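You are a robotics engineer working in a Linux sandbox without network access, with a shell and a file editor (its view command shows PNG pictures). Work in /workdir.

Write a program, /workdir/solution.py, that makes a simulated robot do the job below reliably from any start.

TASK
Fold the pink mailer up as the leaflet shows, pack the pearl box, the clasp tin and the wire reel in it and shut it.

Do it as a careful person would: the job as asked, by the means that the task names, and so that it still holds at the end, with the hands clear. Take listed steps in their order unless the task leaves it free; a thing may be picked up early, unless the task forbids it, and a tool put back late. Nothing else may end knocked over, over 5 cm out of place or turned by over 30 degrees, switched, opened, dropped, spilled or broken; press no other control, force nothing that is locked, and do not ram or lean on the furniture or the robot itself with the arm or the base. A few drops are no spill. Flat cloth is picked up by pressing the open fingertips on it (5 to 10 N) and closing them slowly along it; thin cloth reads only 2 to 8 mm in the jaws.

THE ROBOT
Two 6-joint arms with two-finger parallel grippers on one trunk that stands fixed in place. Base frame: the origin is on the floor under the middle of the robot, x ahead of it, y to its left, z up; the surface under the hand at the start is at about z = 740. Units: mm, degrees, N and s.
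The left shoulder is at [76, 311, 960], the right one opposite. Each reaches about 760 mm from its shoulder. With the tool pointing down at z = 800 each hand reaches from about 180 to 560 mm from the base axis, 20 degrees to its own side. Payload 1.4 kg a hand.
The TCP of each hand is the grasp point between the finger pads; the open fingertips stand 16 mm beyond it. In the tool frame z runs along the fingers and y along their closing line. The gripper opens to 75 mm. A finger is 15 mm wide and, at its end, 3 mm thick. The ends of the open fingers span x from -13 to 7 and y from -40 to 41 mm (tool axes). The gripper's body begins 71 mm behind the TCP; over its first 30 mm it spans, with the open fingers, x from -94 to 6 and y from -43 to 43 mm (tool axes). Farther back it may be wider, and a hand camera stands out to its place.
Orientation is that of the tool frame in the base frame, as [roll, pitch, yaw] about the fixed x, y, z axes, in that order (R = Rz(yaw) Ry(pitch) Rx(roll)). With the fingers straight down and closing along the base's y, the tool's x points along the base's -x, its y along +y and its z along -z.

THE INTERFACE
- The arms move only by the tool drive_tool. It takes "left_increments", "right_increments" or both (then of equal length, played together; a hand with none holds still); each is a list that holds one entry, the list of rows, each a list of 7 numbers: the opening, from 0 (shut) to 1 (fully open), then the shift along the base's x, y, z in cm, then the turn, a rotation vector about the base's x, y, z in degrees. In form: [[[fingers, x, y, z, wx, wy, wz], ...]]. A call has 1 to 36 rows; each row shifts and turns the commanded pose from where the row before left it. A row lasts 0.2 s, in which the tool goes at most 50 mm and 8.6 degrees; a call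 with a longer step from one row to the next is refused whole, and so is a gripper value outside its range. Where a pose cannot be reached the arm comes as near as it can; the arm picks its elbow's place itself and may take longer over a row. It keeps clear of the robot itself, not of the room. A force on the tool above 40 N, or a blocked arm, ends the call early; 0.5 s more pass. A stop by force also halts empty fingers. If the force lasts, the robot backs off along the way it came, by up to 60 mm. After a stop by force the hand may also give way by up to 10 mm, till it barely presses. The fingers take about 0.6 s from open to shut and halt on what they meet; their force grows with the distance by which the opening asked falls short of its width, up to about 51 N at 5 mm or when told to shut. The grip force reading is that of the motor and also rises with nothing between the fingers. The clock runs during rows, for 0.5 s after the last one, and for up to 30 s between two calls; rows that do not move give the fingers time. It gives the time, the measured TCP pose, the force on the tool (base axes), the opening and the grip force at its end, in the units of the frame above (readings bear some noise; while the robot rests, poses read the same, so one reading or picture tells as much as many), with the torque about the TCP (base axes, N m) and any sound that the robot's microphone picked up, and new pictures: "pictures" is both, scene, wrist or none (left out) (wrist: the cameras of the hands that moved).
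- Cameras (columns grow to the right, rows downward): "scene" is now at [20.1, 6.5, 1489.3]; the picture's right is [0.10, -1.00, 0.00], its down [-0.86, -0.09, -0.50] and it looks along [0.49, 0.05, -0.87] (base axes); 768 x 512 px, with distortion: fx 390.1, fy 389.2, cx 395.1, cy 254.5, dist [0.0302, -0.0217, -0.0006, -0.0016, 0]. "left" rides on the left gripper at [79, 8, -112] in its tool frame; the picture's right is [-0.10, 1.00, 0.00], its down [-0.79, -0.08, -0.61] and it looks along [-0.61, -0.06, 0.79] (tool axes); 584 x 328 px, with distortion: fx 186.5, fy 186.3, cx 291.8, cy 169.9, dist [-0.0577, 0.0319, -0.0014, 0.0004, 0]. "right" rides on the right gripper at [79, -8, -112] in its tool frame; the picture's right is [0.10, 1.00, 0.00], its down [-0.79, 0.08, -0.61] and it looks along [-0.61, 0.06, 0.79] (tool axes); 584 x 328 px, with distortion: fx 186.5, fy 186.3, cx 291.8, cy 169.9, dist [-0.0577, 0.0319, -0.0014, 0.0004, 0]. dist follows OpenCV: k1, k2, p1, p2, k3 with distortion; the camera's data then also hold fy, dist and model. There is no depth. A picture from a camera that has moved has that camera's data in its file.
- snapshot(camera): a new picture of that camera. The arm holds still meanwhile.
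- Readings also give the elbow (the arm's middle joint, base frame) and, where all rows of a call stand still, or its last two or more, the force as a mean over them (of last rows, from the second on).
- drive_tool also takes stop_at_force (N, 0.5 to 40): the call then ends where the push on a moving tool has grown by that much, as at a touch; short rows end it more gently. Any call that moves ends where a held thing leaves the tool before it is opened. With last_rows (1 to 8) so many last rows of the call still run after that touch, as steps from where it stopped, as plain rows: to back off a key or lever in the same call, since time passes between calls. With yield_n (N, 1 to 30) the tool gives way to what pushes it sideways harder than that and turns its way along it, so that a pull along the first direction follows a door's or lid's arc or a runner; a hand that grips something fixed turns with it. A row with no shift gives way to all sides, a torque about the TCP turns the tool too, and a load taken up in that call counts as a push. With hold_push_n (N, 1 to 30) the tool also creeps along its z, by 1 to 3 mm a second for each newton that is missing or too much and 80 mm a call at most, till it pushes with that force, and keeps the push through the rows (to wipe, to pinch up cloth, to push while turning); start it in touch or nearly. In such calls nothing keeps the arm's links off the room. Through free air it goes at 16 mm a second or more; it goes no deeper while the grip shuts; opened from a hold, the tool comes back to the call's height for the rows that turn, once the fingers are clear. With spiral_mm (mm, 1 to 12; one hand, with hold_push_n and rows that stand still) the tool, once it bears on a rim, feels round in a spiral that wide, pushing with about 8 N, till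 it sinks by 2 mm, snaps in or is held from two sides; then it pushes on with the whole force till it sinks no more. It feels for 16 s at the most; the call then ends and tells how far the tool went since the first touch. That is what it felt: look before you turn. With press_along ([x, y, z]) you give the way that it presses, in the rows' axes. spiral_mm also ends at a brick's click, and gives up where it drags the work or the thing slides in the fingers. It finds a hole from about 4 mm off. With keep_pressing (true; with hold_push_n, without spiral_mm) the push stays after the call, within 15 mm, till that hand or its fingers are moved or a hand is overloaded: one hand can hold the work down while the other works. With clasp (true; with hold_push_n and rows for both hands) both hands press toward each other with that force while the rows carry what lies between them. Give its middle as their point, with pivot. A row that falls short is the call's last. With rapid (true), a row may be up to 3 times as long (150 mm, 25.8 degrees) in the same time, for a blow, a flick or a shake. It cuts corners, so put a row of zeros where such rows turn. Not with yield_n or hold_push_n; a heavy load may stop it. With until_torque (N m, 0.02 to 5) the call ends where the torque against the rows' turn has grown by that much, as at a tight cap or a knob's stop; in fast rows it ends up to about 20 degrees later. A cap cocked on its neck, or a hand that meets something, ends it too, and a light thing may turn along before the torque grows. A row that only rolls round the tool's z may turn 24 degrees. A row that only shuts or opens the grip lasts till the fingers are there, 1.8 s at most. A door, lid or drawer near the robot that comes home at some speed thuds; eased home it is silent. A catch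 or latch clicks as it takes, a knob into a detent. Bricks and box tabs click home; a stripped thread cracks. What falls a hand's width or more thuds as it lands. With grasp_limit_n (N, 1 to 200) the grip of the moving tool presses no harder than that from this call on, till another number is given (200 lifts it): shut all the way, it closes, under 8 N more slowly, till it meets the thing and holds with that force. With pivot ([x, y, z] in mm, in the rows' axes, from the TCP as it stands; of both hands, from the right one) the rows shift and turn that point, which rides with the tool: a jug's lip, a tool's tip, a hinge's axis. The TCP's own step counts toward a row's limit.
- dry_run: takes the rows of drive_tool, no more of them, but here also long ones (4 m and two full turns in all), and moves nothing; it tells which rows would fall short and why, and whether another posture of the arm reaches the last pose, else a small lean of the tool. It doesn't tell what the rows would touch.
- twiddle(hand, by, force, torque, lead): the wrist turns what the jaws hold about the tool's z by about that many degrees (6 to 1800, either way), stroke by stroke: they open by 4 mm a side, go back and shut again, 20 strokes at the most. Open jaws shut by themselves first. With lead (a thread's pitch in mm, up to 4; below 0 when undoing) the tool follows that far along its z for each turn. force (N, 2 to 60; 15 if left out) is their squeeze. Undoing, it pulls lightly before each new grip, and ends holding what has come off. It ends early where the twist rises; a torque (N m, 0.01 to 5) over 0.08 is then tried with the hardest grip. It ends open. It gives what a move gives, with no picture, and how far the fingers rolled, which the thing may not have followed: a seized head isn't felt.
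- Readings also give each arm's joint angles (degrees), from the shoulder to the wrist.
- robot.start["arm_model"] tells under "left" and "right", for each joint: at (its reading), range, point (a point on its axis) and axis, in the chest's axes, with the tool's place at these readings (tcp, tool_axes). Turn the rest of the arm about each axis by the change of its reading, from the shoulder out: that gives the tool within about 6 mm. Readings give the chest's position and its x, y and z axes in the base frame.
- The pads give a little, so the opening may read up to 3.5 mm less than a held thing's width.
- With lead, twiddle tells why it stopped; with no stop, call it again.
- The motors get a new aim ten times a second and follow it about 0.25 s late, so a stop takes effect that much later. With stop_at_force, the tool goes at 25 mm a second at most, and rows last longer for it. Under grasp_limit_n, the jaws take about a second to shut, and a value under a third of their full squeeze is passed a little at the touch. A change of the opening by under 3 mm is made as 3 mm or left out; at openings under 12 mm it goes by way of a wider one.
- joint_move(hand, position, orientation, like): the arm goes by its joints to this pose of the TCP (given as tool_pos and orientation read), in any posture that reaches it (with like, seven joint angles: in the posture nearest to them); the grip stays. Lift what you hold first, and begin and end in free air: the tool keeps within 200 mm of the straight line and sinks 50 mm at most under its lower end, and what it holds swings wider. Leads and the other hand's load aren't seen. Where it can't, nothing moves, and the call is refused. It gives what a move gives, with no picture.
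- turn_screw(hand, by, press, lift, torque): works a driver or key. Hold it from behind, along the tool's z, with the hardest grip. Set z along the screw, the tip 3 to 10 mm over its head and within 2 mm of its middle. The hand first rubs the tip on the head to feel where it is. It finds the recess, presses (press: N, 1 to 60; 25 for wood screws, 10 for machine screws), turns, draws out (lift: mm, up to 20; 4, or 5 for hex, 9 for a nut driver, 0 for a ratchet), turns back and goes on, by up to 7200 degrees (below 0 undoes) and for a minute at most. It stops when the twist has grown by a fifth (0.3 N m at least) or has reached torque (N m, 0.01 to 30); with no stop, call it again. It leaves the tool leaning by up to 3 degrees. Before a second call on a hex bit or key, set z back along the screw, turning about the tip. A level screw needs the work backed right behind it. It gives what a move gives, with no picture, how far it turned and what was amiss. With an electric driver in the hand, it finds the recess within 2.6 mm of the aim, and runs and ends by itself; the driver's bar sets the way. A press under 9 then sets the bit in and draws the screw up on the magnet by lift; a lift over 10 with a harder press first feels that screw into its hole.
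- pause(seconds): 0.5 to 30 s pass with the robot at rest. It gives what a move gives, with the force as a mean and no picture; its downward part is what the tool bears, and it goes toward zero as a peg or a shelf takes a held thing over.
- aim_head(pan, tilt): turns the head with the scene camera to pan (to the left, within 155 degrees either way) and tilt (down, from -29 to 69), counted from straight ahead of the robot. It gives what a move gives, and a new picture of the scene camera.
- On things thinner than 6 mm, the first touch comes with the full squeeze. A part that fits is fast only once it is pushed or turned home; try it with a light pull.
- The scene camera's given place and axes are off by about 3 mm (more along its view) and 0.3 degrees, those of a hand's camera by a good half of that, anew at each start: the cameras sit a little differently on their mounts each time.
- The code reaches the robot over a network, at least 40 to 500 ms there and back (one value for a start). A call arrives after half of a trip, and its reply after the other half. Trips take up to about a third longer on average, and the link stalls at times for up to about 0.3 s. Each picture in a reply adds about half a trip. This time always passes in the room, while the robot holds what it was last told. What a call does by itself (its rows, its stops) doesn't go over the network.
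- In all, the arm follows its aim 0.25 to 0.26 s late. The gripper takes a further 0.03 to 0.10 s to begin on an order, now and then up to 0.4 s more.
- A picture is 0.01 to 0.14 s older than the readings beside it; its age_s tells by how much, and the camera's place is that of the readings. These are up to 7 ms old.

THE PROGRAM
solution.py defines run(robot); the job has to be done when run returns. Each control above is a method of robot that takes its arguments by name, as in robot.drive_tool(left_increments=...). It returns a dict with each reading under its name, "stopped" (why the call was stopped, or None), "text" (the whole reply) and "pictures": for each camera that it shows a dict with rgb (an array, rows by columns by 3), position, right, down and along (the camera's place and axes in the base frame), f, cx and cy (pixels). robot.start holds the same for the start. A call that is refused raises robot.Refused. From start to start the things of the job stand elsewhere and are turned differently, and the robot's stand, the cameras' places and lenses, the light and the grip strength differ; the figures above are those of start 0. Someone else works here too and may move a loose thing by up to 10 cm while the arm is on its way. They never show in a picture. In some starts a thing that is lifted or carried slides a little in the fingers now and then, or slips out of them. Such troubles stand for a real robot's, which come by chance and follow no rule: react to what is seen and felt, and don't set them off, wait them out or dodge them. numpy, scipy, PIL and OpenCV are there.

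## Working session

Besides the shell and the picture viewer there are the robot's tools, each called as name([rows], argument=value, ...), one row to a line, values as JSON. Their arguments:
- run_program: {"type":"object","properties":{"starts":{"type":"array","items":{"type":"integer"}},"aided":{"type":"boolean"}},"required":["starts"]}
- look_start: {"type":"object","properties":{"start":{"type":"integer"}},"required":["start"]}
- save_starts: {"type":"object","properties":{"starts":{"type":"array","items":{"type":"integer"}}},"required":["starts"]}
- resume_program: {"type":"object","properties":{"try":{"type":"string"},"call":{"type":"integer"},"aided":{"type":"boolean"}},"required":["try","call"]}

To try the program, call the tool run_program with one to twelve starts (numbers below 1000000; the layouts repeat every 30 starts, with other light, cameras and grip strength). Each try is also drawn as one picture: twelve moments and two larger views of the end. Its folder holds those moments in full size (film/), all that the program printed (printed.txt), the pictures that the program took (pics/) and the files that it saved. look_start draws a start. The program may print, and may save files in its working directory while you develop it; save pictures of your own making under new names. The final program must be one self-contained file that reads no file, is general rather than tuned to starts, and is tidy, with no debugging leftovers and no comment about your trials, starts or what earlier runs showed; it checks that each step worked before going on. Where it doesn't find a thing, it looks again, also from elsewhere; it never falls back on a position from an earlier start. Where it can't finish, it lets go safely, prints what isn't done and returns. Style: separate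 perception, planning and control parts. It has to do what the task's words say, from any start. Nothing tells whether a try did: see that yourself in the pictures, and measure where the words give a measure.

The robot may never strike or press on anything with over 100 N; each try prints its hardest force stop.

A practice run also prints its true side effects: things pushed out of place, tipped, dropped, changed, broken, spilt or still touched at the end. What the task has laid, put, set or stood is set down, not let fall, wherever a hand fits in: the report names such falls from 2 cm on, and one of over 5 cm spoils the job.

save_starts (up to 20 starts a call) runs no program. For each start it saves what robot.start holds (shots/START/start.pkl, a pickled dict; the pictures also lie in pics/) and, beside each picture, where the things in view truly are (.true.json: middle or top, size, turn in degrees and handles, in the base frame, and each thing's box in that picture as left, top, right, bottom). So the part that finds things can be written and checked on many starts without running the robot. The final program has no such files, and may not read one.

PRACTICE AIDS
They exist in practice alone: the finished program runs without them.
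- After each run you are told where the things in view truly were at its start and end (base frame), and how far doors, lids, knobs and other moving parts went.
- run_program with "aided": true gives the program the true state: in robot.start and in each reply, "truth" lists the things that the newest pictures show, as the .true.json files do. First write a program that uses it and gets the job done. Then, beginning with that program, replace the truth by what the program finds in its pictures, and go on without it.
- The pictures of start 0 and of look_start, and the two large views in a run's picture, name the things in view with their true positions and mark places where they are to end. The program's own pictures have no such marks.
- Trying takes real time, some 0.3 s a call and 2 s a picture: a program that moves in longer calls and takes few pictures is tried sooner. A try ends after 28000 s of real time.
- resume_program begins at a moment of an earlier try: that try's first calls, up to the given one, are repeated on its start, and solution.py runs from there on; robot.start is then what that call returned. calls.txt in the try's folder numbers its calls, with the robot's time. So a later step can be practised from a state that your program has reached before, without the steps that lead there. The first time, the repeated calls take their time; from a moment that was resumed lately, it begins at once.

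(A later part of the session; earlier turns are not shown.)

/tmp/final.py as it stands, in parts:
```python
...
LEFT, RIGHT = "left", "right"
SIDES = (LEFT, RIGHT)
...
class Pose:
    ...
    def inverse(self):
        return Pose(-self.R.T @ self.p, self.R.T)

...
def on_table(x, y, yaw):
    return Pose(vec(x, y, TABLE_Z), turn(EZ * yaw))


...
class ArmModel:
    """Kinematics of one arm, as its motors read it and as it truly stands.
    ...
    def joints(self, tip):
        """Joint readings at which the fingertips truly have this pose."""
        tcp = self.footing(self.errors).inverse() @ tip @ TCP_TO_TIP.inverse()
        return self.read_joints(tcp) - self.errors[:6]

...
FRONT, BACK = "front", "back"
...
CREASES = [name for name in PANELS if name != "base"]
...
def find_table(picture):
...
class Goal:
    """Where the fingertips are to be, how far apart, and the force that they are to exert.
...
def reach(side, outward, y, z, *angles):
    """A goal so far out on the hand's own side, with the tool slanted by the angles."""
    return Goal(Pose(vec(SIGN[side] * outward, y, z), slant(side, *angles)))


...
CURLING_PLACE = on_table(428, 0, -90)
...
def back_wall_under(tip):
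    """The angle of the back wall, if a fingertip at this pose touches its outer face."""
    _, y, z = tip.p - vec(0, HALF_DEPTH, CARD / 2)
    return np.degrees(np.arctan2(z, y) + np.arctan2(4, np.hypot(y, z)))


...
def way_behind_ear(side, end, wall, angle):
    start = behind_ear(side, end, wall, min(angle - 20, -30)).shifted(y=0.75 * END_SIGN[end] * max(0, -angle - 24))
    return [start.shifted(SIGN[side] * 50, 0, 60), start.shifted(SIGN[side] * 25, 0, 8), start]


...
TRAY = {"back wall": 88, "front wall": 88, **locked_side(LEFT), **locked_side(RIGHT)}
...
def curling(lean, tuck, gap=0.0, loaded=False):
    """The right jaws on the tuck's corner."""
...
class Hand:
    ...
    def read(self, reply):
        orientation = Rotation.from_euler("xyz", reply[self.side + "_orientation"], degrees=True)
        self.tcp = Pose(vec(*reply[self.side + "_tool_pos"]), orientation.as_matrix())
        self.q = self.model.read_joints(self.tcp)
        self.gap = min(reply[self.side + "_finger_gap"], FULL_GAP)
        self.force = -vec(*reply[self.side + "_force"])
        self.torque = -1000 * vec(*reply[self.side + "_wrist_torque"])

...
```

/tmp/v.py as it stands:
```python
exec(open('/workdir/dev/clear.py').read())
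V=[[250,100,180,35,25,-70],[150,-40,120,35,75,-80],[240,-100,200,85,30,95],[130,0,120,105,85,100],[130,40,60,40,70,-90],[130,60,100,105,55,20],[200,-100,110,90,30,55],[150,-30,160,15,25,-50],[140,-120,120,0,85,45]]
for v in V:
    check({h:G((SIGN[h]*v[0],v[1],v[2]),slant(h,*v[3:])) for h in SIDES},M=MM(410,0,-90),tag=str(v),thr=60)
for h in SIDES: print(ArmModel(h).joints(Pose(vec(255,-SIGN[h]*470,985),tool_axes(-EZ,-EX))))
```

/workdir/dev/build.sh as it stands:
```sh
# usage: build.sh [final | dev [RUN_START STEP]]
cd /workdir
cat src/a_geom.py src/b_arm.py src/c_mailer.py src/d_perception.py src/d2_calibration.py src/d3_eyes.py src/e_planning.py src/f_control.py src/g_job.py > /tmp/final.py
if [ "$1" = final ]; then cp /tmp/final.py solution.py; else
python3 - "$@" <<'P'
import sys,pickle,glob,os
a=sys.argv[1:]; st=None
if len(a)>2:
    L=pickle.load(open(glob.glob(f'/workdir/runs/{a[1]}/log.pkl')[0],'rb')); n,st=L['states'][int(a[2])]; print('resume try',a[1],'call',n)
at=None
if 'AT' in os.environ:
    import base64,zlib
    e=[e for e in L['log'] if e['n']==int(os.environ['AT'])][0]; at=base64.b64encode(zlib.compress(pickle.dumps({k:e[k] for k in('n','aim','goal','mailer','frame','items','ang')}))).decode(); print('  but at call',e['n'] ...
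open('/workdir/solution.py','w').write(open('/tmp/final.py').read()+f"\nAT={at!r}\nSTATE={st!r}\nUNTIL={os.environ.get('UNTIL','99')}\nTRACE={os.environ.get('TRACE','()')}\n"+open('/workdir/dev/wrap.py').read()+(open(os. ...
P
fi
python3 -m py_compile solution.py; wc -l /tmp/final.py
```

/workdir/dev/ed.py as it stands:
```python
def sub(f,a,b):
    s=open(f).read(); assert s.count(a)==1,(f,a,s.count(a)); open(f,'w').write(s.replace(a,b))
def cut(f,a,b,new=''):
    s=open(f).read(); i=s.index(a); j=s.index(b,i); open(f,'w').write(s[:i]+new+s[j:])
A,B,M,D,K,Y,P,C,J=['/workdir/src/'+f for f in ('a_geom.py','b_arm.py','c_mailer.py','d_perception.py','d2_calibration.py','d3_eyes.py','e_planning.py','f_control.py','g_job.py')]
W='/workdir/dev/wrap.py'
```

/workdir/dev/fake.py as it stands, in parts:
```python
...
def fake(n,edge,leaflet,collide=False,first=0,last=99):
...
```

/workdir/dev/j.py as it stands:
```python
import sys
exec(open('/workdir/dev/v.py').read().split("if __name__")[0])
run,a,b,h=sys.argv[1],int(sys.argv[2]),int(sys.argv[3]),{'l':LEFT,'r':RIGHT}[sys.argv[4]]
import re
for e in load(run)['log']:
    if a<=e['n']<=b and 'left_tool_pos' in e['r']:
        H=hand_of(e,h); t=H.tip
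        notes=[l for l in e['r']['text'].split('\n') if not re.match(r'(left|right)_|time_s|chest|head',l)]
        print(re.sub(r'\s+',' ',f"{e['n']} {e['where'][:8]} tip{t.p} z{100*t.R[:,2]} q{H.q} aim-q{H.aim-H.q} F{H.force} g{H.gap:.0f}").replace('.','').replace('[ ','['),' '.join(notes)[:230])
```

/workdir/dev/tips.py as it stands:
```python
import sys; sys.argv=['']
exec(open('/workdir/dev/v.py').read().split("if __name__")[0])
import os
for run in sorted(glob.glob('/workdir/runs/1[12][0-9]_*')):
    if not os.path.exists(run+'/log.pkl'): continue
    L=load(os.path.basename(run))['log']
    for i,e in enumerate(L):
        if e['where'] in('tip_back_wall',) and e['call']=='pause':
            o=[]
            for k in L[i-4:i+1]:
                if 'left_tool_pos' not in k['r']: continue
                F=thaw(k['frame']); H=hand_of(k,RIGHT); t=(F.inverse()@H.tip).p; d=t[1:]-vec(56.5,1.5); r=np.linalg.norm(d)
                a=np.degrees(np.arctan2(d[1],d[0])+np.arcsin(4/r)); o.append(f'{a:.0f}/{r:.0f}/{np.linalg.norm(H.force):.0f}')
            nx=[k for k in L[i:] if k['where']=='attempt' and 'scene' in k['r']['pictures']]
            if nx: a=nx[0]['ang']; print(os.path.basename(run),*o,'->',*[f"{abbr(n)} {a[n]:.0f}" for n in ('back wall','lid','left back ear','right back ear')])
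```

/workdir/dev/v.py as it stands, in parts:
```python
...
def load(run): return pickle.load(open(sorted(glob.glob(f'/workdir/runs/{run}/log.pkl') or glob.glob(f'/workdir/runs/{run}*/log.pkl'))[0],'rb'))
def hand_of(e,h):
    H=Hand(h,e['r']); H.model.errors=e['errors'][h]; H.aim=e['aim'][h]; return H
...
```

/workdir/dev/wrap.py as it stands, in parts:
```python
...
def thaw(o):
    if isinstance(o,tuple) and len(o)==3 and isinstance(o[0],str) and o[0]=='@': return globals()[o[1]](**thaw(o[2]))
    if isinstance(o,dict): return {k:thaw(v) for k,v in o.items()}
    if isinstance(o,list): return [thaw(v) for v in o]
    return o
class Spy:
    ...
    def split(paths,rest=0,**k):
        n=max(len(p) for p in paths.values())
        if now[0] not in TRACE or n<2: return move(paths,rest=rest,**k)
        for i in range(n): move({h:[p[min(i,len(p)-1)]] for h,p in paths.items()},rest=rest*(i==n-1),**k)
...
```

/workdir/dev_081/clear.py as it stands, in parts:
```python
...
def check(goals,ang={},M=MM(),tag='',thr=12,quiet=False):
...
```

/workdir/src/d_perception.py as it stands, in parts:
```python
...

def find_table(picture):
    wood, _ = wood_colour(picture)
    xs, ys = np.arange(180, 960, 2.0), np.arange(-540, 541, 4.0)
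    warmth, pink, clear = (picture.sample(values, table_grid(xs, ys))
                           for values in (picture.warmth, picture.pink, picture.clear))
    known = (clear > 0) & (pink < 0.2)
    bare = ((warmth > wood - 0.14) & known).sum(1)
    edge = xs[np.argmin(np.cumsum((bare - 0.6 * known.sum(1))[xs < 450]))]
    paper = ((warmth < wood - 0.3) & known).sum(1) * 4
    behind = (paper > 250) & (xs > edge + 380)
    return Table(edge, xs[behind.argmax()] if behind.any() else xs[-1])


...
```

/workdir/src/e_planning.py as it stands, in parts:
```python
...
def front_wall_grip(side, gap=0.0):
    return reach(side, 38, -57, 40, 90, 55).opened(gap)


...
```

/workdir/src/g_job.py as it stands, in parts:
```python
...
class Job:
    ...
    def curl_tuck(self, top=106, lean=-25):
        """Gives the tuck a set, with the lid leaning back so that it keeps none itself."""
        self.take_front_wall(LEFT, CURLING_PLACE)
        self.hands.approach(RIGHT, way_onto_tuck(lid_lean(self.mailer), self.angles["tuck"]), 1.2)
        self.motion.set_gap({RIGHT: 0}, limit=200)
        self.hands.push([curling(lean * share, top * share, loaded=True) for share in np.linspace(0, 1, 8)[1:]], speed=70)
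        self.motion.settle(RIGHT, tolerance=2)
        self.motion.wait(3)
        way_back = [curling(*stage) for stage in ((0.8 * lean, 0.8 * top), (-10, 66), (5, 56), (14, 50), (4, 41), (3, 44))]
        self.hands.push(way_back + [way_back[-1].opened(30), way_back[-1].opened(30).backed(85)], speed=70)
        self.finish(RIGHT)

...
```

View /tmp/a.png

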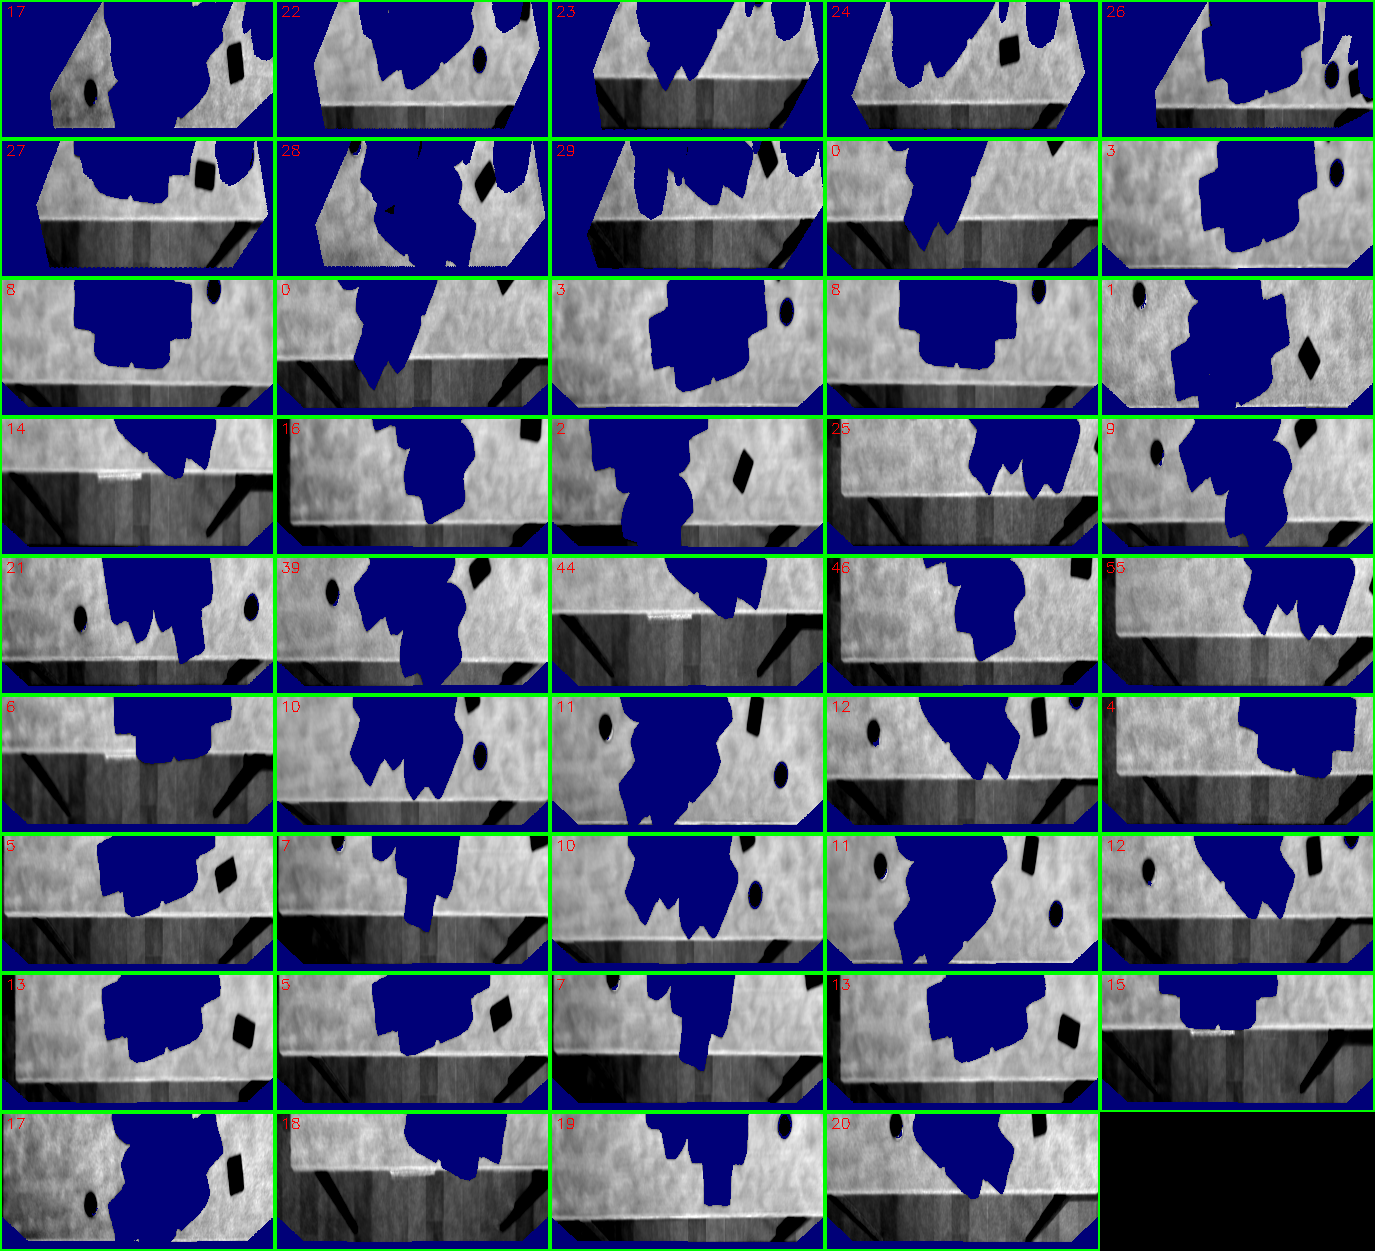

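```bash
cd /workdir && python3 - <<'E'
exec(open('/workdir/dev/ed.py').read())
sub(D,'''    bare = ((warmth > wood - 0.14) & known).sum(1)
    edge = xs[np.argmin(np.cumsum((bare - 0.6 * known.sum(1))[xs < 450]))]
''','''    rise = np.clip(warmth[4:] - warmth[:-4] - 0.1, 0, 0.3) * known[4:] * known[:-4]
    sharpness = rise.sum(1)[xs[4:] < 450]
    edge = xs[2 + sharpness.argmax()] if sharpness.max() > 6 else xs[5]
''')
sub(D,'''def find_table(picture):
''','''def find_table(picture):
    """The front edge shows as a step in colour, unless the trunk hides it; the leaflet, as a white stretch."""
''')
E
sh dev/build.sh dev; python3 dev/tableeval.py; cat > /tmp/p.py <<'E'
import pickle,numpy as np
prof=pickle.load(open('/tmp/prof.pkl','rb'));o=[]
for (s,name),((wood,wl),w,l,pk,c) in prof.items():
    known=(c>0)&(pk<0.2); rise=(np.clip(w[4:]-w[:-4]-0.1,0,0.3)*known[4:]*known[:-4]).sum(1); o.append((round(float(rise.max()),1),s))
print(sorted(o)[:24])
E
python3 /tmp/p.py
```

```text
2318 /tmp/final.py
0 290/762 290/762 290/762
1 190/958 190/676
2 236/710 236/712
3 190/832 198/690 190/690
4 292/876 292/750
5 286/874 286/766 286/766
6 334/930 336/820
7 288/900 290/788 290/788
8 240/722 240/720 240/722
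9 242/726 242/726 240/718
10 238/958 240/724 240/724
11 190/958 190/684 190/682
12 284/784 284/784 284/784
13 236/842 236/712 236/712
14 342/958 340/808 338/808
15 340/840 340/840
16 238/738 238/722 240/724
17 190/882 190/680
18 336/912 336/810
19 240/946 240/738
20 288/958 288/788
21 242/946 244/716
22 242/944
23 294/936
24 244/958
25 292/882 294/772 290/768
26 236/884
27 290/958
28 190/958
29 290/958
[(1.4, 3), (1.5, 3), (1.7, 11), (1.9, 1), (2.1, 28), (2.9, 11), (2.9, 11), (3.8, 17), (3.8, 17), (5.3, 1), (6.8, 3), (14.2, 6), (25.8, 18), (31.3, 4), (31.5, 9), (35.7, 2), (36.3, 6), (38.0, 14), (40.6, 25), (41.4, 7), (41.8, 23), (42.1, 18), (43.6, 8), (45.5, 14)]
```

```bash
cd /workdir && for r in 133_start18 133_start19 133_start13; do echo $r; sed -n '/^-- 4/,/^-- 7/p' runs/$r/verbose.txt | cut -c1-170; done; python3 dev/tips.py 2>&1 | tail -16
```

```text
133_start18
-- 4 folding the back wall up 113 306.2
122 slide [431. -49.] -103 d[-7.  1.] -0 t0
130 slide [451. -81.] -123 d[-8.  0.] 0 t0
140 slide [450. -85.] -127 d[-7.  1.] 0 t0
153 attempt [450. -85.] -126 d[-7.  1.] 1 t0 RLW 22/20
184 attempt [454. -85.] -125 d[-7.  1.] -0 t0 BW 51/53 lid 4/-1 RLW 12/3
195 slide [435. -39.] -115 d[-7. -1.] -1 t0
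207 slide [424. -24.] -110 d[-7. -1.] 0 t0
247 attempt [443. -31.] -111 d[-6. -0.] -0 t0 BW 95/93 lid -17/-16 LBE -40/-40? RBE -40/-40 RLW -9/-10 FW 25/24
-- 5 folding the front wall up 247 601.8
256 slide [439.  -7.] -97 d[-5. -1.] -0 t0
266 slide [438.  -3.] -94 d[-5. -0.] -0 t0
299 attempt [439.  -5.] -93 d[-6.  0.] -0 t0 FW 39/38 BW 84/82 lid -19/-16
328 attempt [448. -10.] -88 d[-6.  0.] 0 t0 FW 87/87 LFE -11/-13 RFE -13/-13 BW 84/83 lid -19/-16
-- 6 folding the four ears in 328 760.2
366 attempt [449. -10.] -88 d[-6. -0.] 0 t0 LBE 93/92 LFE 98/92 BW 83/81 FW 77/77 lid -19/-16
 setback 376 turn_ears_in ('stopped in row 3 (right hand): the force on the tool passed its limit at 40 N (the readings are from after the stop); the commanded pose is no
387 attempt [445. -20.] -91 d[-6.  1.] -1 t0 RBE -40/-39 RFE -13/-13 BW 83/81 FW 77/77 lid -19/-17
400 take_front_wall [439.  -1.] -90 d[-6.  1.] -0 t0
404 bring_to [438.  -2.] -90 d[-7.  0.] -0 t0
442 attempt [440.  -2.] -91 d[-6. -0.] 0 t0 RBE 92/89 RFE 98/90 BW 85/82 FW 80/80 lid -21/-17
-- 7 rolling and locking the left side wall 442 987.3
133_start19
-- 4 folding the back wall up 134 359.0
141 slide [406. -76.] -120 d[-4.  2.] -0 t0
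152 slide [402. -86.] -128 d[-3.  1.] -0 t0
162 attempt [402. -86.] -128 d[-4.  2.] -0 t0 RLW 20/20
194 attempt [407. -90.] -129 d[-3.  2.] -0 t0 BW 54/56 lid 2/-1 RLW 7/3
204 slide [421. -35.] -115 d[-4.  1.] 0 t0
214 slide [425. -22.] -109 d[-3.  1.] 0 t0
252 attempt [426. -19.] -107 d[-3.  1.] -0 t0 BW 92/91 lid -22/-19 LBE -36/-34? RBE -29/-28 RLW -7/-8 FW 22/22
-- 5 folding the front wall up 252 633.1
261 slide [418.   1.] -103 d[-1. -0.] 0 t0
271 slide [426.  -2.] -97 d[-2.  1.] -0 t0
278 slide [433.  -1.] -94 d[-2.  1.] -0 t0
309 attempt [433.  -2.] -94 d[-3.  1.] -0 t0 FW 39/38 BW 80/80 lid -20/-18
336 attempt [442.  -9.] -88 d[-3.  1.] -0 t0 FW 88/88 LFE -14/-16 RFE -15/-16 BW 80/80 lid -20/-19
-- 6 folding the four ears in 336 807.6
372 attempt [444.  -8.] -88 d[-2.  2.] -0 t0 LBE 91/91 LFE 94/94 BW 79/78 FW 81/80 lid -21/-19
410 attempt [444.  -9.] -88 d[-3.  1.] -0 t0 RBE 92/90 RFE 89/90 BW 80/79 FW 79/78 lid -21/-18
-- 7 rolling and locking the left side wall 410 969.1
133_start13
-- 4 folding the back wall up 107 298.0
116 slide [402. -78.] -123 d[-2.  3.] -0 t0
126 attempt [402. -79.] -124 d[-2.  3.] 0 t0 RLW 21/21
155 attempt [403. -80.] -123 d[-2.  2.] -0 t0 BW 56/56 lid -0/-1 RLW 3/2
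164 slide [425. -33.] -112 d[-2.  2.] -0 t0
204 attempt [427. -30.] -111 d[-2.  3.] 0 t0 BW 93/92 lid -20/-19 LBE -38/-37? RBE -29/-29 RLW -8/-9 FW 22/22
-- 5 folding the front wall up 204 528.6
214 slide [430.  -6.] -100 d[-1.  3.] -1 t1
224 slide [430.  -3.] -96 d[-1.  2.] -0 t0
234 slide [435.  -2.] -95 d[-1.  3.] -1 t0
262 attempt [436.  -4.] -94 d[-1.  2.] 0 t0 FW 38/38 BW 82/81 lid -22/-19
 setback 274 tip_front_wall ('stopped in row 7 (left hand): the arm was blocked (hand on something outside); the commanded pose is now the measured one',)
284 attempt [487.  -6.] -90 d[-2.  3.] 0 t0 FW 48/47 LFE -0/0 RFE 1/0 BW 84/82 lid -22/-19
295 slide [452.  -1.] -90 d[-2.  2.] -0 t0
323 attempt [456.  -3.] -88 d[-2.  3.] -0 t0 FW 89/89 LFE -18/-19 RFE -18/-19 BW 83/81 lid -22/-19
-- 6 folding the four ears in 323 777.3
336 take_front_wall [435.  -2.] -90 d[-1.  3.] -0 t0
340 bring_to [435.  -3.] -90 d[-1.  2.] -0 t0
377 attempt [436.  -2.] -90 d[-2.  3.] -0 t0 LBE 93/91 LFE 98/94 BW 83/81 FW 78/77 lid -22/-19
413 attempt [437.  -3.] -90 d[-2.  2.] -0 t0 RBE 93/90 RFE 99/96 BW 83/81 FW 77/76 lid -22/-19
-- 7 rolling and locking the left side wall 413 961.4
117_start2 137/51/16 141/52/18 144/52/19 147/52/19 157/51/17 -> BW 91 lid -19 LBE -37 RBE -28
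117_start9 138/51/16 141/51/17 144/52/20 146/52/20 155/51/16 -> BW 89 lid -18 LBE -31 RBE -23
119_start21 141/53/16 143/53/16 145/53/16 147/54/17 148/53/17 -> BW 84 lid -12 LBE -14 RBE -10
119_start39 138/51/15 142/51/17 144/51/19 147/51/20 153/50/16 -> BW 88 lid -16 LBE -29 RBE -21
119_start44 138/50/15 142/50/17 146/50/19 147/49/20 149/50/17 -> BW 85 lid -13 LBE -18 RBE -13
119_start46 139/51/15 142/51/15 144/51/19 146/51/19 148/51/18 -> BW 83 lid -13 LBE -13 RBE -10
119_start55 138/51/18 140/51/19 143/51/20 145/51/21 155/50/17 -> BW 90 lid -19 LBE -36 RBE -28
119_start6 137/51/15 141/51/17 144/51/19 146/50/20 152/51/16 -> BW 87 lid -15 LBE -24 RBE -18
123_start46 140/52/17 144/52/18 149/52/22 159/52/22 159/52/22 -> BW 92 lid -22 LBE -42 RBE -31
127_start10 142/52/17 145/52/18 148/52/20 151/53/18 160/52/17 -> BW 92 lid -20 LBE -39 RBE -30
127_start11 140/50/17 143/49/19 148/50/21 150/50/21 159/50/19 -> BW 93 lid -21 LBE -41 RBE -32
127_start12 138/52/16 144/51/20 157/50/20 156/50/18 156/50/18 -> BW 95 lid -14 LBE -44 RBE -43
127_start4 137/51/17 141/52/19 147/52/22 155/51/23 156/51/23 -> BW 93 lid -22 LBE -42 RBE -31
127_start5 103/49/2 138/44/18 141/44/17 146/44/21 150/44/18 -> BW 85 lid -12 LBE -17 RBE -13
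127_start5 149/51/16 153/52/16 156/52/15 160/52/17 161/52/14 -> BW 92 lid -20 LBE -41 RBE -32
127_start7 138/54/17 143/53/19 152/52/19 159/52/20 158/52/18 -> BW 94 lid -17 LBE -43 RBE -41
```

```bash
cd /workdir && sed -i 's/if sharpness.max() > 6 else/if sharpness.max() > 9 else/' src/d_perception.py; cat dev/tips.py; cat > dev/tips2.py <<'E'
exec(open('/workdir/dev/v.py').read().split("if __name__")[0])
for d in sorted(glob.glob('/workdir/runs/1[3-9]*/log.pkl')):
    name=d.split('/')[-2]
    if int(name[:3])<int(sys.argv[1]): continue
    L=pickle.load(open(d,'rb'))['log']; out=[]
    for e in L:
        if e['where']=='tip_back_wall' and 'right_tool_pos' in e['r']:
            F=thaw(e['frame']); H=hand_of(e,RIGHT); t=F.inverse()@H.tip; a=back_wall_under(t); g=thaw(e['goal'][RIGHT])
            if a>125 and np.linalg.norm(g.force)>3: out.append(f"{a:.0f}"+('w' if e['call']=='pause' else f'/{np.linalg.norm(g.force):.0f}')+'!'*('leant' in e['r']['text']))
        elif out and e['where']=='attempt' and 'right' in e['r']['pictures']:
            A=e['ang']; print(name,*out,f"-> BW {A['back wall']:.0f} lid {A['lid']:.0f} LBE {A['left back ear']:.0f} RBE {A['right back ear']:.0f}"); out=[]
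E
python3 dev/tips2.py 130
```

```text
import sys; sys.argv=['']
exec(open('/workdir/dev/v.py').read().split("if __name__")[0])
import os
for run in sorted(glob.glob('/workdir/runs/1[12][0-9]_*')):
    if not os.path.exists(run+'/log.pkl'): continue
    L=load(os.path.basename(run))['log']
    for i,e in enumerate(L):
        if e['where'] in('tip_back_wall',) and e['call']=='pause':
            o=[]
            for k in L[i-4:i+1]:
                if 'left_tool_pos' not in k['r']: continue
                F=thaw(k['frame']); H=hand_of(k,RIGHT); t=(F.inverse()@H.tip).p; d=t[1:]-vec(56.5,1.5); r=np.linalg.norm(d)
                a=np.degrees(np.arctan2(d[1],d[0])+np.arcsin(4/r)); o.append(f'{a:.0f}/{r:.0f}/{np.linalg.norm(H.force):.0f}')
            nx=[k for k in L[i:] if k['where']=='attempt' and 'scene' in k['r']['pictures']]
            if nx: a=nx[0]['ang']; print(os.path.basename(run),*o,'->',*[f"{abbr(n)} {a[n]:.0f}" for n in ('back wall','lid','left back ear','right back ear')])
131_start10 136/10 136/11 137/11 139/12 140/13 141/13 143/14 143/15 144/15 147/16 149/17 153w -> BW 89 lid -15 LBE -32 RBE -24
131_start11 138/10 139/11 140/11 141/12 142/13 142/13 144/14 145/15 146/15 147/16 147/17 149/18 153w -> BW 89 lid -16 LBE -28 RBE -26
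131_start12 135/10 138/11 140/11 141/12 142/13 144/13 148/14 151w -> BW 90 lid -16 LBE -34 RBE -26
131_start13 137/10 139/11 140/11 141/12 142/13 143/13 144/14 145/15 147/15 147/16 150/17 154w -> BW 89 lid -18 LBE -30 RBE -23
131_start5 137/10 139/11 140/11 141/12 141/13 143/13 145/14 145/15 146/15 148/16 149/17 151/18 153w -> BW 88 lid -15 LBE -25 RBE -20
131_start7 139/10 141/11 142/11 143/12 145/13 146/13 147/14 148/15 149/15 150/16 152w -> BW 88 lid -14 LBE -23 RBE -17
133_start13 138/10 139/11 140/11 141/12 142/13 143/13 144/14 145/15 146/15 147/16 148/17 153/18 157w -> BW 92 lid -19 LBE -37 RBE -29
133_start15 138/10 140/11 141/11 142/12 143/13 144/13 145/14 146/15 147/15 149/16 151w -> BW 88 lid -15 LBE -26 RBE -20
133_start18 133/10 134/11 136/11 138/12 139/13 140/13 141/14 144/15 147/15 152/16 153w -> BW 93 lid -16 LBE -40 RBE -40
133_start19 139/10 140/11 141/11 142/12 142/13 143/13 145/14 146/15 146/15 147/16 149/17 152/18 156w -> BW 91 lid -19 LBE -34 RBE -28
133_start20 138/10 140/11 141/11 142/12 142/13 143/13 145/14 146/15 147/15 148/16 149/17 150w -> BW 86 lid -13 LBE -20 RBE -20
```

```bash
cd /workdir && cat > dev/near.py <<'E'
import sys
exec(open('/workdir/dev/fake.py').read().split("if __name__")[0])
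A=sys.argv; sys.argv=['']
exec(open('/workdir/dev/v.py').read().split("if __name__")[0])
L=load(A[1])['log']
for e in L:
    if int(A[2])<=e['n']<=int(A[3]) and 'left_tool_pos' in e['r']:
        F=thaw(e['frame']); hs={h:hand_of(e,h) for h in SIDES}; G={h:Goal(F.inverse()@hs[h].tip,round(hs[h].gap)) for h in SIDES}
        r=[(round(d),n) for d,n in check(G,{**dict.fromkeys(CREASES,0),**e['ang']},F,quiet=True) if 'joint' not in n and (len(A)<5 or not any(x in n for x in A[4].split(',')))][:5]
        print(e['n'],e['where'][:9],'!'*('leant' in e['r']['text']),*[f'{h[0]}{G[h].pose.p}F{F.R.T@hs[h].force}' for h in SIDES],r)
E
python3 dev/near.py 133_start19 578 586 tip-,finger-; python3 dev/near.py 133_start20 540 548 tip-,finger-
```

```text
578 curl_tuck  l[-38. -58.  39.]F[ 1. -1. -9.] r[ 63.  72. 170.]F[-0.  0. -2.] [(27, 'r.body-right lid wing'), (46, 'l.j5-tuck'), (72, 'l.cam-left outer wall'), (72, 'l.cam-left wall top'), (75, 'l.cam-front wall')]
579 curl_tuck  l[-38. -58.  39.]F[  1.  -1. -10.] r[ 62.  71. 170.]F[-2.  0. -4.] [(26, 'r.body-right lid wing'), (45, 'l.j5-tuck'), (72, 'l.cam-left outer wall'), (72, 'l.cam-left wall top'), (75, 'l.cam-front wall')]
580 curl_tuck  l[-38. -58.  39.]F[ 0. -1. -9.] r[ 62.  72. 170.]F[-1. -1. -2.] [(27, 'r.body-right lid wing'), (45, 'l.j5-tuck'), (72, 'l.cam-left outer wall'), (72, 'l.cam-left wall top'), (75, 'l.cam-front wall')]
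581 curl_tuck  l[-39. -56.  38.]F[ 1.  1. -9.] r[ 64.  22. 192.]F[ 1. -3.  2.] [(3, 'l.j5-tuck'), (21, 'l.body-tuck'), (26, 'l.wrist-tuck'), (33, 'l.motor-tuck'), (37, 'r.body-right lid wing')]
582 curl_tuck ! l[-35. -52.  42.]F[-1.  1. -1.] r[ 64.  21. 194.]F[-1.  3.  1.] [(1, 'l.j5-tuck'), (9, 'l.body-tuck'), (10, 'l.wrist-tuck'), (17, 'l.motor-tuck'), (32, 'r.body-right lid wing')]
583 curl_tuck ! l[-37. -54.  38.]F[  0.  -0. -10.] r[142.   7. 221.]F[ 0. -2.  2.] [(-14, 'l.j5-tuck'), (33, 'l.wrist-tuck'), (34, 'l.body-tuck'), (46, 'l.j5-lid'), (54, 'l.j5-left lid wing')]
584 finish  l[-37. -54.  38.]F[ 0. -1. -8.] r[201. -37. 188.]F[-0.  1.  2.] [(0, 'l.j5-tuck'), (23, 'l.body-tuck'), (25, 'l.wrist-tuck'), (33, 'l.motor-tuck'), (46, 'l.j5-lid')]
585 finish  l[-34. -50.  41.]F[0. 0. 0.] r[201. -37. 188.]F[-0.  0.  1.] [(1, 'l.j5-tuck'), (20, 'l.body-tuck'), (23, 'l.wrist-tuck'), (31, 'l.motor-tuck'), (48, 'l.j5-lid')]
586 finish  l[-78. -57.  93.]F[-1. -1.  1.] r[201. -37. 188.]F[-0. -1. -1.] [(18, 'l.body-tuck'), (45, 'l.motor-tuck'), (70, 'l.wrist-tuck'), (90, 'r.camx'), (95, 'r.wx')]
540 curl_tuck  l[-39. -58.  39.]F[-1. -1. -8.] r[ 63.  73. 170.]F[-2.  6. -4.] [(28, 'r.body-right lid wing'), (50, 'l.j5-tuck'), (73, 'l.cam-left outer wall'), (73, 'l.cam-left wall top'), (76, 'l.cam-front wall')]
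541 curl_tuck  l[-39. -58.  39.]F[ 1. -1. -7.] r[ 63.  73. 170.]F[-1.  2. -2.] [(28, 'r.body-right lid wing'), (51, 'l.j5-tuck'), (73, 'l.cam-left outer wall'), (73, 'l.cam-left wall top'), (76, 'l.cam-front wall')]
542 curl_tuck  l[-39. -56.  39.]F[ 0. -1. -8.] r[ 61.  20. 195.]F[ 1. -2.  1.] [(5, 'l.j5-tuck'), (25, 'l.body-tuck'), (32, 'l.wrist-tuck'), (37, 'r.body-right lid wing'), (38, 'l.motor-tuck')]
543 curl_tuck  l[-39. -56.  39.]F[-0. -0. -8.] r[ 62.  29. 201.]F[ 0.  2. -0.] [(1, 'l.j5-tuck'), (37, 'r.body-right lid wing'), (38, 'l.body-tuck'), (40, 'l.wrist-tuck'), (51, 'l.j5-lid')]
544 curl_tuck  l[-39. -56.  39.]F[ 1.  0. -9.] r[141.   6. 224.]F[1. 1. 1.] [(0, 'l.j5-tuck'), (37, 'l.body-tuck'), (39, 'l.wrist-tuck'), (51, 'l.j5-lid'), (60, 'l.j5-left lid wing')]
545 finish  l[-39. -56.  39.]F[-1. -0. -8.] r[202. -38. 192.]F[-0. -1. -1.] [(1, 'l.j5-tuck'), (38, 'l.body-tuck'), (40, 'l.wrist-tuck'), (51, 'l.j5-lid'), (61, 'l.j5-left lid wing')]
546 finish  l[-39. -56.  39.]F[-0.  0.  1.] r[201. -39. 192.]F[-0. -0. -1.] [(1, 'l.j5-tuck'), (38, 'l.body-tuck'), (40, 'l.wrist-tuck'), (51, 'l.j5-lid'), (60, 'l.j5-left lid wing')]
547 finish  l[-78. -58.  99.]F[-0.  0.  0.] r[201. -39. 192.]F[-1. -1. -0.] [(32, 'l.body-tuck'), (79, 'l.wrist-tuck'), (91, 'r.camx'), (94, 'r.wx'), (97, 'l.wx')]
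548 finish  l[-199.  -37.  191.]F[0. 1. 1.] r[201. -39. 192.]F[ 0. -1. -0.] [(91, 'r.camx'), (92, 'l.camx'), (94, 'r.wx'), (96, 'l.wx'), (199, 'r.cam-plate')]
```

```bash
cd /workdir && cat > /tmp/c.py <<'E'
exec(open('/workdir/dev/fake.py').read().split("if __name__")[0])
for x,el in ((38,55),(38,48),(38,44),(44,44),(44,40)):
  print(x,el,ArmModel(LEFT).joints(CURLING_PLACE@reach(LEFT,x,-57,40,90,el).pose))
  for lean,tuck in ((-10,66),(5,56),(14,50),(20,50),(3,44)):
    G={LEFT:reach(LEFT,x,-57,40,90,el),RIGHT:curling(lean,tuck)}
    print('  ',lean,[(round(d),n) for d,n in check(G,{**TRAY,'lid':lean,'tuck':tuck},CURLING_PLACE,quiet=True) if not n.startswith(('r.tip','r.finger','l.tip-front','l.finger-front'))][:5])
E
python3 /tmp/c.py
```

```text
38 55 [ 32.  30. 115.  15.  61. -52.]
   -10 [(15, 'l.j5-tuck'), (24, 'r.joint'), (29, 'l.finger-left inner wall'), (29, 'l.finger-left wall top'), (32, 'r.body-right lid wing')]
   5 [(6, 'l.j5-tuck'), (20, 'l.body-tuck'), (24, 'r.joint'), (28, 'l.wrist-tuck'), (29, 'l.finger-left inner wall')]
   14 [(4, 'l.body-tuck'), (7, 'l.j5-tuck'), (13, 'l.wrist-tuck'), (16, 'l.motor-tuck'), (25, 'r.joint')]
   20 [(-7, 'l.body-tuck'), (3, 'l.motor-tuck'), (10, 'l.j5-tuck'), (13, 'l.wrist-tuck'), (26, 'r.joint')]
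   3 [(0, 'l.j5-tuck'), (21, 'r.joint'), (29, 'l.finger-left inner wall'), (29, 'l.finger-left wall top'), (33, 'l.finger-left front ear')]
38 48 [ 29.  29. 119.   8.  54. -53.]
   -10 [(15, 'l.j5-tuck'), (22, 'l.finger-left inner wall'), (22, 'l.finger-left wall top'), (24, 'r.joint'), (27, 'l.finger-left front ear')]
   5 [(9, 'l.j5-tuck'), (20, 'l.body-tuck'), (22, 'l.finger-left inner wall'), (22, 'l.finger-left wall top'), (24, 'r.joint')]
   14 [(4, 'l.body-tuck'), (10, 'l.j5-tuck'), (22, 'l.finger-left inner wall'), (22, 'l.finger-left wall top'), (24, 'l.motor-tuck')]
   20 [(-7, 'l.body-tuck'), (11, 'l.motor-tuck'), (14, 'l.j5-tuck'), (17, 'l.wrist-tuck'), (22, 'l.finger-left inner wall')]
   3 [(1, 'l.j5-tuck'), (21, 'r.joint'), (22, 'l.finger-left inner wall'), (22, 'l.finger-left wall top'), (27, 'l.finger-left front ear')]
38 44 [ 28.  29. 122.   3.  51. -53.]
   -10 [(17, 'l.j5-tuck'), (18, 'l.finger-left inner wall'), (18, 'l.finger-left wall top'), (23, 'l.finger-left front ear'), (24, 'r.joint')]
   5 [(13, 'l.j5-tuck'), (18, 'l.finger-left inner wall'), (18, 'l.finger-left wall top'), (20, 'l.body-tuck'), (23, 'l.finger-left front ear')]
   14 [(5, 'l.body-tuck'), (14, 'l.j5-tuck'), (18, 'l.finger-left inner wall'), (18, 'l.finger-left wall top'), (23, 'l.finger-left front ear')]
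   20 [(-6, 'l.body-tuck'), (16, 'l.motor-tuck'), (18, 'l.j5-tuck'), (18, 'l.finger-left inner wall'), (18, 'l.finger-left wall top')]
   3 [(7, 'l.j5-tuck'), (18, 'l.finger-left inner wall'), (18, 'l.finger-left wall top'), (21, 'r.joint'), (23, 'l.finger-left front ear')]
44 44 [ 27.  29. 122.   4.  50. -54.]
   -10 [(14, 'l.finger-left inner wall'), (14, 'l.finger-left wall top'), (19, 'l.finger-left front ear'), (19, 'l.j5-tuck'), (20, 'l.finger-left outer wall')]
   5 [(14, 'l.finger-left inner wall'), (14, 'l.finger-left wall top'), (16, 'l.j5-tuck'), (19, 'l.finger-left front ear'), (20, 'l.finger-left outer wall')]
   14 [(5, 'l.body-tuck'), (14, 'l.finger-left inner wall'), (14, 'l.finger-left wall top'), (17, 'l.j5-tuck'), (19, 'l.finger-left front ear')]
   20 [(-6, 'l.body-tuck'), (14, 'l.finger-left inner wall'), (14, 'l.finger-left wall top'), (19, 'l.finger-left front ear'), (20, 'l.motor-tuck')]
   3 [(10, 'l.j5-tuck'), (14, 'l.finger-left inner wall'), (14, 'l.finger-left wall top'), (19, 'l.finger-left front ear'), (20, 'l.finger-left outer wall')]
44 40 [ 25.  29. 125.  -1.  46. -54.]
   -10 [(10, 'l.finger-left inner wall'), (10, 'l.finger-left wall top'), (15, 'l.finger-left front ear'), (16, 'l.finger-left outer wall'), (24, 'r.joint')]
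   5 [(10, 'l.finger-left inner wall'), (10, 'l.finger-left wall top'), (15, 'l.finger-left front ear'), (16, 'l.finger-left outer wall'), (21, 'l.j5-tuck')]
   14 [(6, 'l.body-tuck'), (10, 'l.finger-left inner wall'), (10, 'l.finger-left wall top'), (15, 'l.finger-left front ear'), (16, 'l.finger-left outer wall')]
   20 [(-5, 'l.body-tuck'), (10, 'l.finger-left inner wall'), (10, 'l.finger-left wall top'), (15, 'l.finger-left front ear'), (16, 'l.finger-left outer wall')]
   3 [(10, 'l.finger-left inner wall'), (10, 'l.finger-left wall top'), (15, 'l.finger-left front ear'), (15, 'l.j5-tuck'), (16, 'l.finger-left outer wall')]
```

```bash
cd /workdir && python3 - <<'E'
exec(open('/workdir/dev/ed.py').read())
sub(P,'reach(side, 38, -57, 40, 90, 55)','reach(side, 42, -57, 40, 90, 44)')
sub(J,'(14, 50), (4, 41)','(12, 50), (4, 41)')
E
sh dev/build.sh dev; python3 dev/v.py 133_start13 263 276 lr FW,BW | cut -c1-200;  python3 dev/v.py 133_start18 368 378 lr RBE,BW | cut -c1-200; python3 dev/near.py 133_start18 373 376; python3 dev/v.py 133_start15 88 95 r FW | cut -c1-200
```

```text
2318 /tmp/final.py
263 hold_down l[-118 -2 114] e[0 -2 1] F[0 2 0] g0 r[201 -33 190] e[2 1 0] F[1 1 0] g0 => [437, -6] -94 t0 BW81 FW38
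265 hold_down l[-79 23 11] e[-1 -2 2] F[1 3 -1] g0 r[201 -33 190] e[2 1 0] F[1 0 1] g0
266 hold_down l[-78 23 7] e[0 -2 -2] F[0 2 -1] g0 r[201 -33 190] e[2 1 0] F[1 -1 0] g0
267 hold_down l[-79 27 8] e[-1 2 -1] F[0 4 -1] g0 r[201 -33 190] e[2 1 0] F[0 0 0] g0
268 hold_down l[-78 26 7] e[0 1 4] F[0 2 -5] g0 r[201 -33 190] e[2 1 0] F[0 0 0] g0
269 hold_down l[-78 27 6] e[0 2 3] F[1 0 -18] g0 r[201 -32 190] e[2 1 0] F[0 0 0] g0
270 tip_front l[-78 27 6] e[0 2 3] F[1 1 -18] g0 r[-1 -119 93] e[2 1 -1] F[1 -2 0] g0
271 tip_front l[-78 27 6] e[0 2 3] F[1 1 -17] g0 r[-29 -125 16] e[4 0 -2] F[-2 0 -2] g0
272 tip_front l[-78 27 6] e[0 2 3] F[2 2 -17] g0 r[-33 -124 18] e[0 1 0] F[0 0 1] g0
273 tip_front l[-77 26 6] e[1 1 3] F[0 -2 -12] g0 r[-36 -84 43] e[-3 1 4] F[1 0 2] g0
274 tip_front l[-70 39 15] e[8 14 12] F[0 0 1] g0 r[-31 -51 46] e[2 -1 -5] F[1 0 0] g0
275 attempt l[-72 33 10] e[-1 -2 -1] F[1 0 0] g0 r[-31 -50 48] e[0 0 0] F[0 0 0] g0
276 attempt l[-73 30 8] e[-1 -5 -2] F[0 0 0] g0 r[2 -103 116] e[1 6 5] F[0 -2 1] g0
368 confirm => [455, -10] -88 t0 BW81 RBE-39?
369 hold_down l[-56 -10 6] e[2 -1 -3] F[1 2 -2] g0 r[188 -65 193] e[1 1 3] F[0 1 1] g0
370 hold_down l[-60 -10 6] e[-2 -1 -3] F[0 1 -1] g0 r[188 -65 193] e[1 1 3] F[0 0 0] g0
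371 hold_down l[-59 -9 8] e[-1 0 -1] F[1 0 0] g0 r[188 -65 193] e[1 1 3] F[0 -1 0] g0
372 hold_down l[-59 -10 5] e[-1 -1 2] F[0 2 -3] g0 r[188 -65 193] e[1 1 3] F[-1 1 0] g0
373 hold_down l[-58 -9 5] e[0 0 2] F[0 -1 -15] g0 r[188 -65 193] e[1 1 3] F[1 0 0] g0
374 turn_ears l[-58 -9 5] e[0 0 2] F[0 1 -15] g0 r[160 64 36] e[-2 -45 -30] F[1 3 -1] g0
375 turn_ears l[-58 -9 5] e[0 0 2] F[1 2 -15] g0 r[158 60 31] e[-4 -50 -35] F[1 3 -1] g0
376 turn_ears l[-53 -3 11] e[5 6 8] F[1 1 -1] g0 r[150 57 14] e[38 -52 8] F[1 5 -2] g0
377 attempt l[-56 -6 7] e[0 0 0] F[0 1 -1] g0 r[149 58 12] e[1 0 0] F[1 2 -1] g0
378 attempt l[-56 -6 7] e[-1 0 0] F[-1 0 -1] g0 r[213 60 23] e[2 -4 -59] F[1 4 0] g0
373 hold_down  l[-58.  -9.   5.]F[  0.  -1. -15.] r[188. -65. 193.]F[ 1. -0.  0.] [(11, 'l.body-left front ear'), (16, 'l.finger-left front ear'), (25, 'l.body-front wall'), (26, 'l.finger-left back ear'), (28, 'l.finger-front wall')]
374 turn_ears  l[-58.  -9.   5.]F[  0.   1. -15.] r[160.  64.  36.]F[ 1.  3. -1.] [(11, 'l.body-left front ear'), (16, 'l.finger-left front ear'), (25, 'l.body-front wall'), (26, 'l.finger-left back ear'), (28, 'l.finger-front wall')]
375 turn_ears  l[-58.  -9.   5.]F[  1.   2. -15.] r[158.  60.  31.]F[ 1.  3. -1.] [(11, 'l.body-left front ear'), (16, 'l.finger-left front ear'), (25, 'l.body-front wall'), (26, 'l.finger-left back ear'), (28, 'l.finger-front wall')]
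376 turn_ears  l[-53.  -3.  11.]F[ 1.  1. -1.] r[150.  57.  14.]F[ 1.  5. -2.] [(15, 'l.body-left front ear'), (19, 'r.finger-right inner wall'), (21, 'l.finger-left front ear'), (24, 'r.body-right inner wall'), (26, 'r.body-table')]
88 confirm => [421, -4] -90 t0 FW20
89 seat_pinc r[40 -85 10] e[0 0 0] F[-1 0 0] g75
90 seat_pinc r[40 -88 1] e[0 -4 1] F[-2 1 -6] g74
91 seat_pinc r[41 -86 2] e[1 -2 2] F[-4 7 -24] g74
92 seat_pinc r[40 -82 2] e[0 2 0] F[-2 5 -20] g64
93 pinch_up r[42 -88 24] e[1 -14 -3] F[0 -1 0] g57
94 pinch_up r[40 -79 67] e[0 8 -8] F[2 -2 0] g68 => [433, -1] -90 t0 FW21
```

```bash
cd /workdir && python3 dev/j.py 133_start18 373 377 r; python3 dev/j.py 133_start18 408 413 r;  python3 dev/j.py 133_start13 269 275 l; cat > /tmp/c.py <<'E'
exec(open('/workdir/dev/fake.py').read().split("if __name__")[0])
for x,y,yaw in ((440,0,-90),(449,-10,-88),(455,-10,-88),(455,10,-92)):
  for a in (-20,-40):
    print(x,y,a,[ArmModel(RIGHT).joints(on_table(x,y,yaw)@g.pose) for g in way_behind_ear(RIGHT,BACK,83,a)])
E
python3 /tmp/c.py
```

```text
373 hold_dow tip[391 -201 933] z[19 69 -70] q[-0 6 110 48 45 -70] aim-q[0 -0 1 -0 0 0] F[-0 -1 0] g0 left joints allow a turn about the tool's z of: [160.0, -80.0]
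374 turn_ear tip[519 -167 776] z[-10 81 -58] q[-1 85 23 82 35 -33] aim-q[-0 1 -1 1 -0 0] F[3 -1 -1] g0 right joints allow a turn about the tool's z of: [0.0, -80.0]
375 turn_ear tip[515 -166 771] z[-11 81 -57] q[-1 87 21 84 34 -33] aim-q[-0 -1 1 -1 0 -0] F[3 -1 -1] g0 right joints allow a turn about the tool's z of: [10.0, -80.0]
376 turn_ear tip[512 -158 754] z[-11 83 -54] q[0 88 25 78 33 -30] aim-q[5 5 -3 -10 2 7] F[5 -1 -2] g0 right joints allow a turn about the tool's z of: [10.0, -90.0] stops so far: 1, the hardest at 40 N stopped in row 3 (right hand): the force on the tool passed its limit at 40 N (the readings are from after the stop); the commande
377 attempt tip[513 -156 752] z[-11 83 -55] q[0 87 26 78 33 -30] aim-q[0 0 -1 0 -0 -0] F[2 -1 -1] g0 right joints allow a turn about the tool's z of: [10.0, -90.0] stops so far: 1, the hardest at 40 N
408 hold_dow tip[388 -199 929] z[18 68 -71] q[1 6 111 48 46 -70] aim-q[-1 -0 0 0 -1 -0] F[-1 -0 1] g36 left joints allow a turn about the tool's z of: [150.0, -80.0] stops so far: 1, the hardest at 40 N
409 hold_dow tip[388 -199 929] z[18 68 -71] q[1 6 111 48 46 -70] aim-q[-1 -0 0 0 -1 -0] F[0 0 -0] g36 left joints allow a turn about the tool's z of: [150.0, -80.0] stops so far: 1, the hardest at 40 N
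410 hold_dow tip[388 -199 929] z[18 68 -71] q[1 6 111 48 46 -70] aim-q[-1 -0 0 0 -1 -0] F[0 -0 0] g36 left joints allow a turn about the tool's z of: [150.0, -80.0] stops so far: 1, the hardest at 40 N
411 hold_dow tip[388 -199 929] z[18 68 -71] q[1 6 111 48 46 -69] aim-q[-1 -0 0 0 -1 -0] F[-1 -0 1] g36 left joints allow a turn about the tool's z of: [150.0, -80.0] stops so far: 1, the hardest at 40 N
412 hold_dow tip[388 -199 929] z[18 68 -71] q[1 6 111 48 46 -69] aim-q[-1 -0 0 0 -1 -0] F[-1 0 1] g36 left joints allow a turn about the tool's z of: [150.0, -80.0] stops so far: 1, the hardest at 40 N
413 hold_dow tip[388 -199 929] z[18 68 -71] q[1 6 111 48 46 -69] aim-q[-1 -0 0 0 -1 -0] F[-0 1 -1] g36 left joints allow a turn about the tool's z of: [150.0, -80.0] stops so far: 1, the hardest at 40 N
269 hold_dow tip[468 73 746] z[11 -61 -78] q[21 42 107 9 56 -73] aim-q[0 6 2 6 4 1] F[-0 -1 -18] g0 left joints allow a turn about the tool's z of: [40.0, -200.0]
270 tip_fron tip[468 73 746] z[11 -61 -78] q[21 42 107 9 56 -73] aim-q[0 6 2 5 4 1] F[1 -1 -18] g0 right joints allow a turn about the tool's z of: [20.0, -130.0]
271 tip_fron tip[468 73 746] z[11 -61 -78] q[21 42 107 9 56 -73] aim-q[0 6 2 5 4 1] F[1 -1 -17] g0 right joints allow a turn about the tool's z of: [30.0, -80.0]
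272 tip_fron tip[468 73 746] z[11 -61 -78] q[21 42 107 9 56 -73] aim-q[0 6 2 5 4 1] F[2 -2 -17] g0 right joints allow a turn about the tool's z of: [30.0, -80.0]
273 tip_fron tip[467 72 746] z[11 -62 -77] q[21 41 107 9 55 -73] aim-q[1 5 2 8 2 2] F[-2 -0 -12] g0 left joints allow a turn about the tool's z of: [40.0, -200.0] right joints allow a turn about the tool's z of: [100.0, -130.0]
274 tip_fron tip[480 63 755] z[15 -65 -75] q[21 41 107 6 54 -73] aim-q[1 5 3 12 2 2] F[-0 -0 1] g0 left joints allow a turn about the tool's z of: [40.0, -200.0] right joints allow a turn about the tool's z of: [80.0, -130.0] stops so far: 1 stopped in row 7 (left hand): the arm was blocked (hand on something outside); the comm
275 attempt tip[474 66 750] z[13 -64 -76] q[21 41 107 6 54 -73] aim-q[0 -0 0 -0 0 -0] F[-0 -1 0] g0 right joints allow a turn about the tool's z of: [80.0, -130.0] stops so far: 1
440 0 -20 [array([ -1.,  65.,  53.,  60.,  36., -28.]), array([  2.,  69.,  58.,  48.,  36., -23.]), array([  5.,  69.,  60.,  42.,  37., -19.])]
440 0 -40 [array([  0.,  72.,  40.,  65.,  36., -26.]), array([  3.,  75.,  45.,  52.,  36., -21.]), array([  6.,  76.,  47.,  47.,  37., -17.])]
449 -10 -20 [array([ -2.,  76.,  32.,  75.,  36., -33.]), array([  1.,  77.,  41.,  60.,  36., -28.]), array([  4.,  76.,  45.,  54.,  36., -23.])]
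449 -10 -40 [array([ -0.,  85.,  14.,  81.,  36., -30.]), array([  3.,  91.,  14.,  72.,  36., -26.]), array([  5.,  91.,  15.,  67.,  36., -21.])]
455 -10 -20 [array([ -2.,  83.,  18.,  82.,  36., -33.]), array([  1.,  81.,  34.,  64.,  36., -28.]), array([  4.,  79.,  39.,  56.,  36., -23.])]
455 -10 -40 [array([ -0.,  85.,  14.,  81.,  36., -30.]), array([  2.,  91.,  14.,  72.,  36., -26.]), array([  5.,  92.,  14.,  68.,  36., -21.])]
455 10 -20 [array([ -0.,  65.,  54.,  56.,  36., -24.]), array([  2.,  69.,  57.,  44.,  36., -19.]), array([  5.,  70.,  58.,  39.,  37., -15.])]
455 10 -40 [array([  1.,  72.,  39.,  62.,  36., -22.]), array([  4.,  76.,  44.,  50.,  37., -17.]), array([  6.,  77.,  45.,  45.,  37., -13.])]
```

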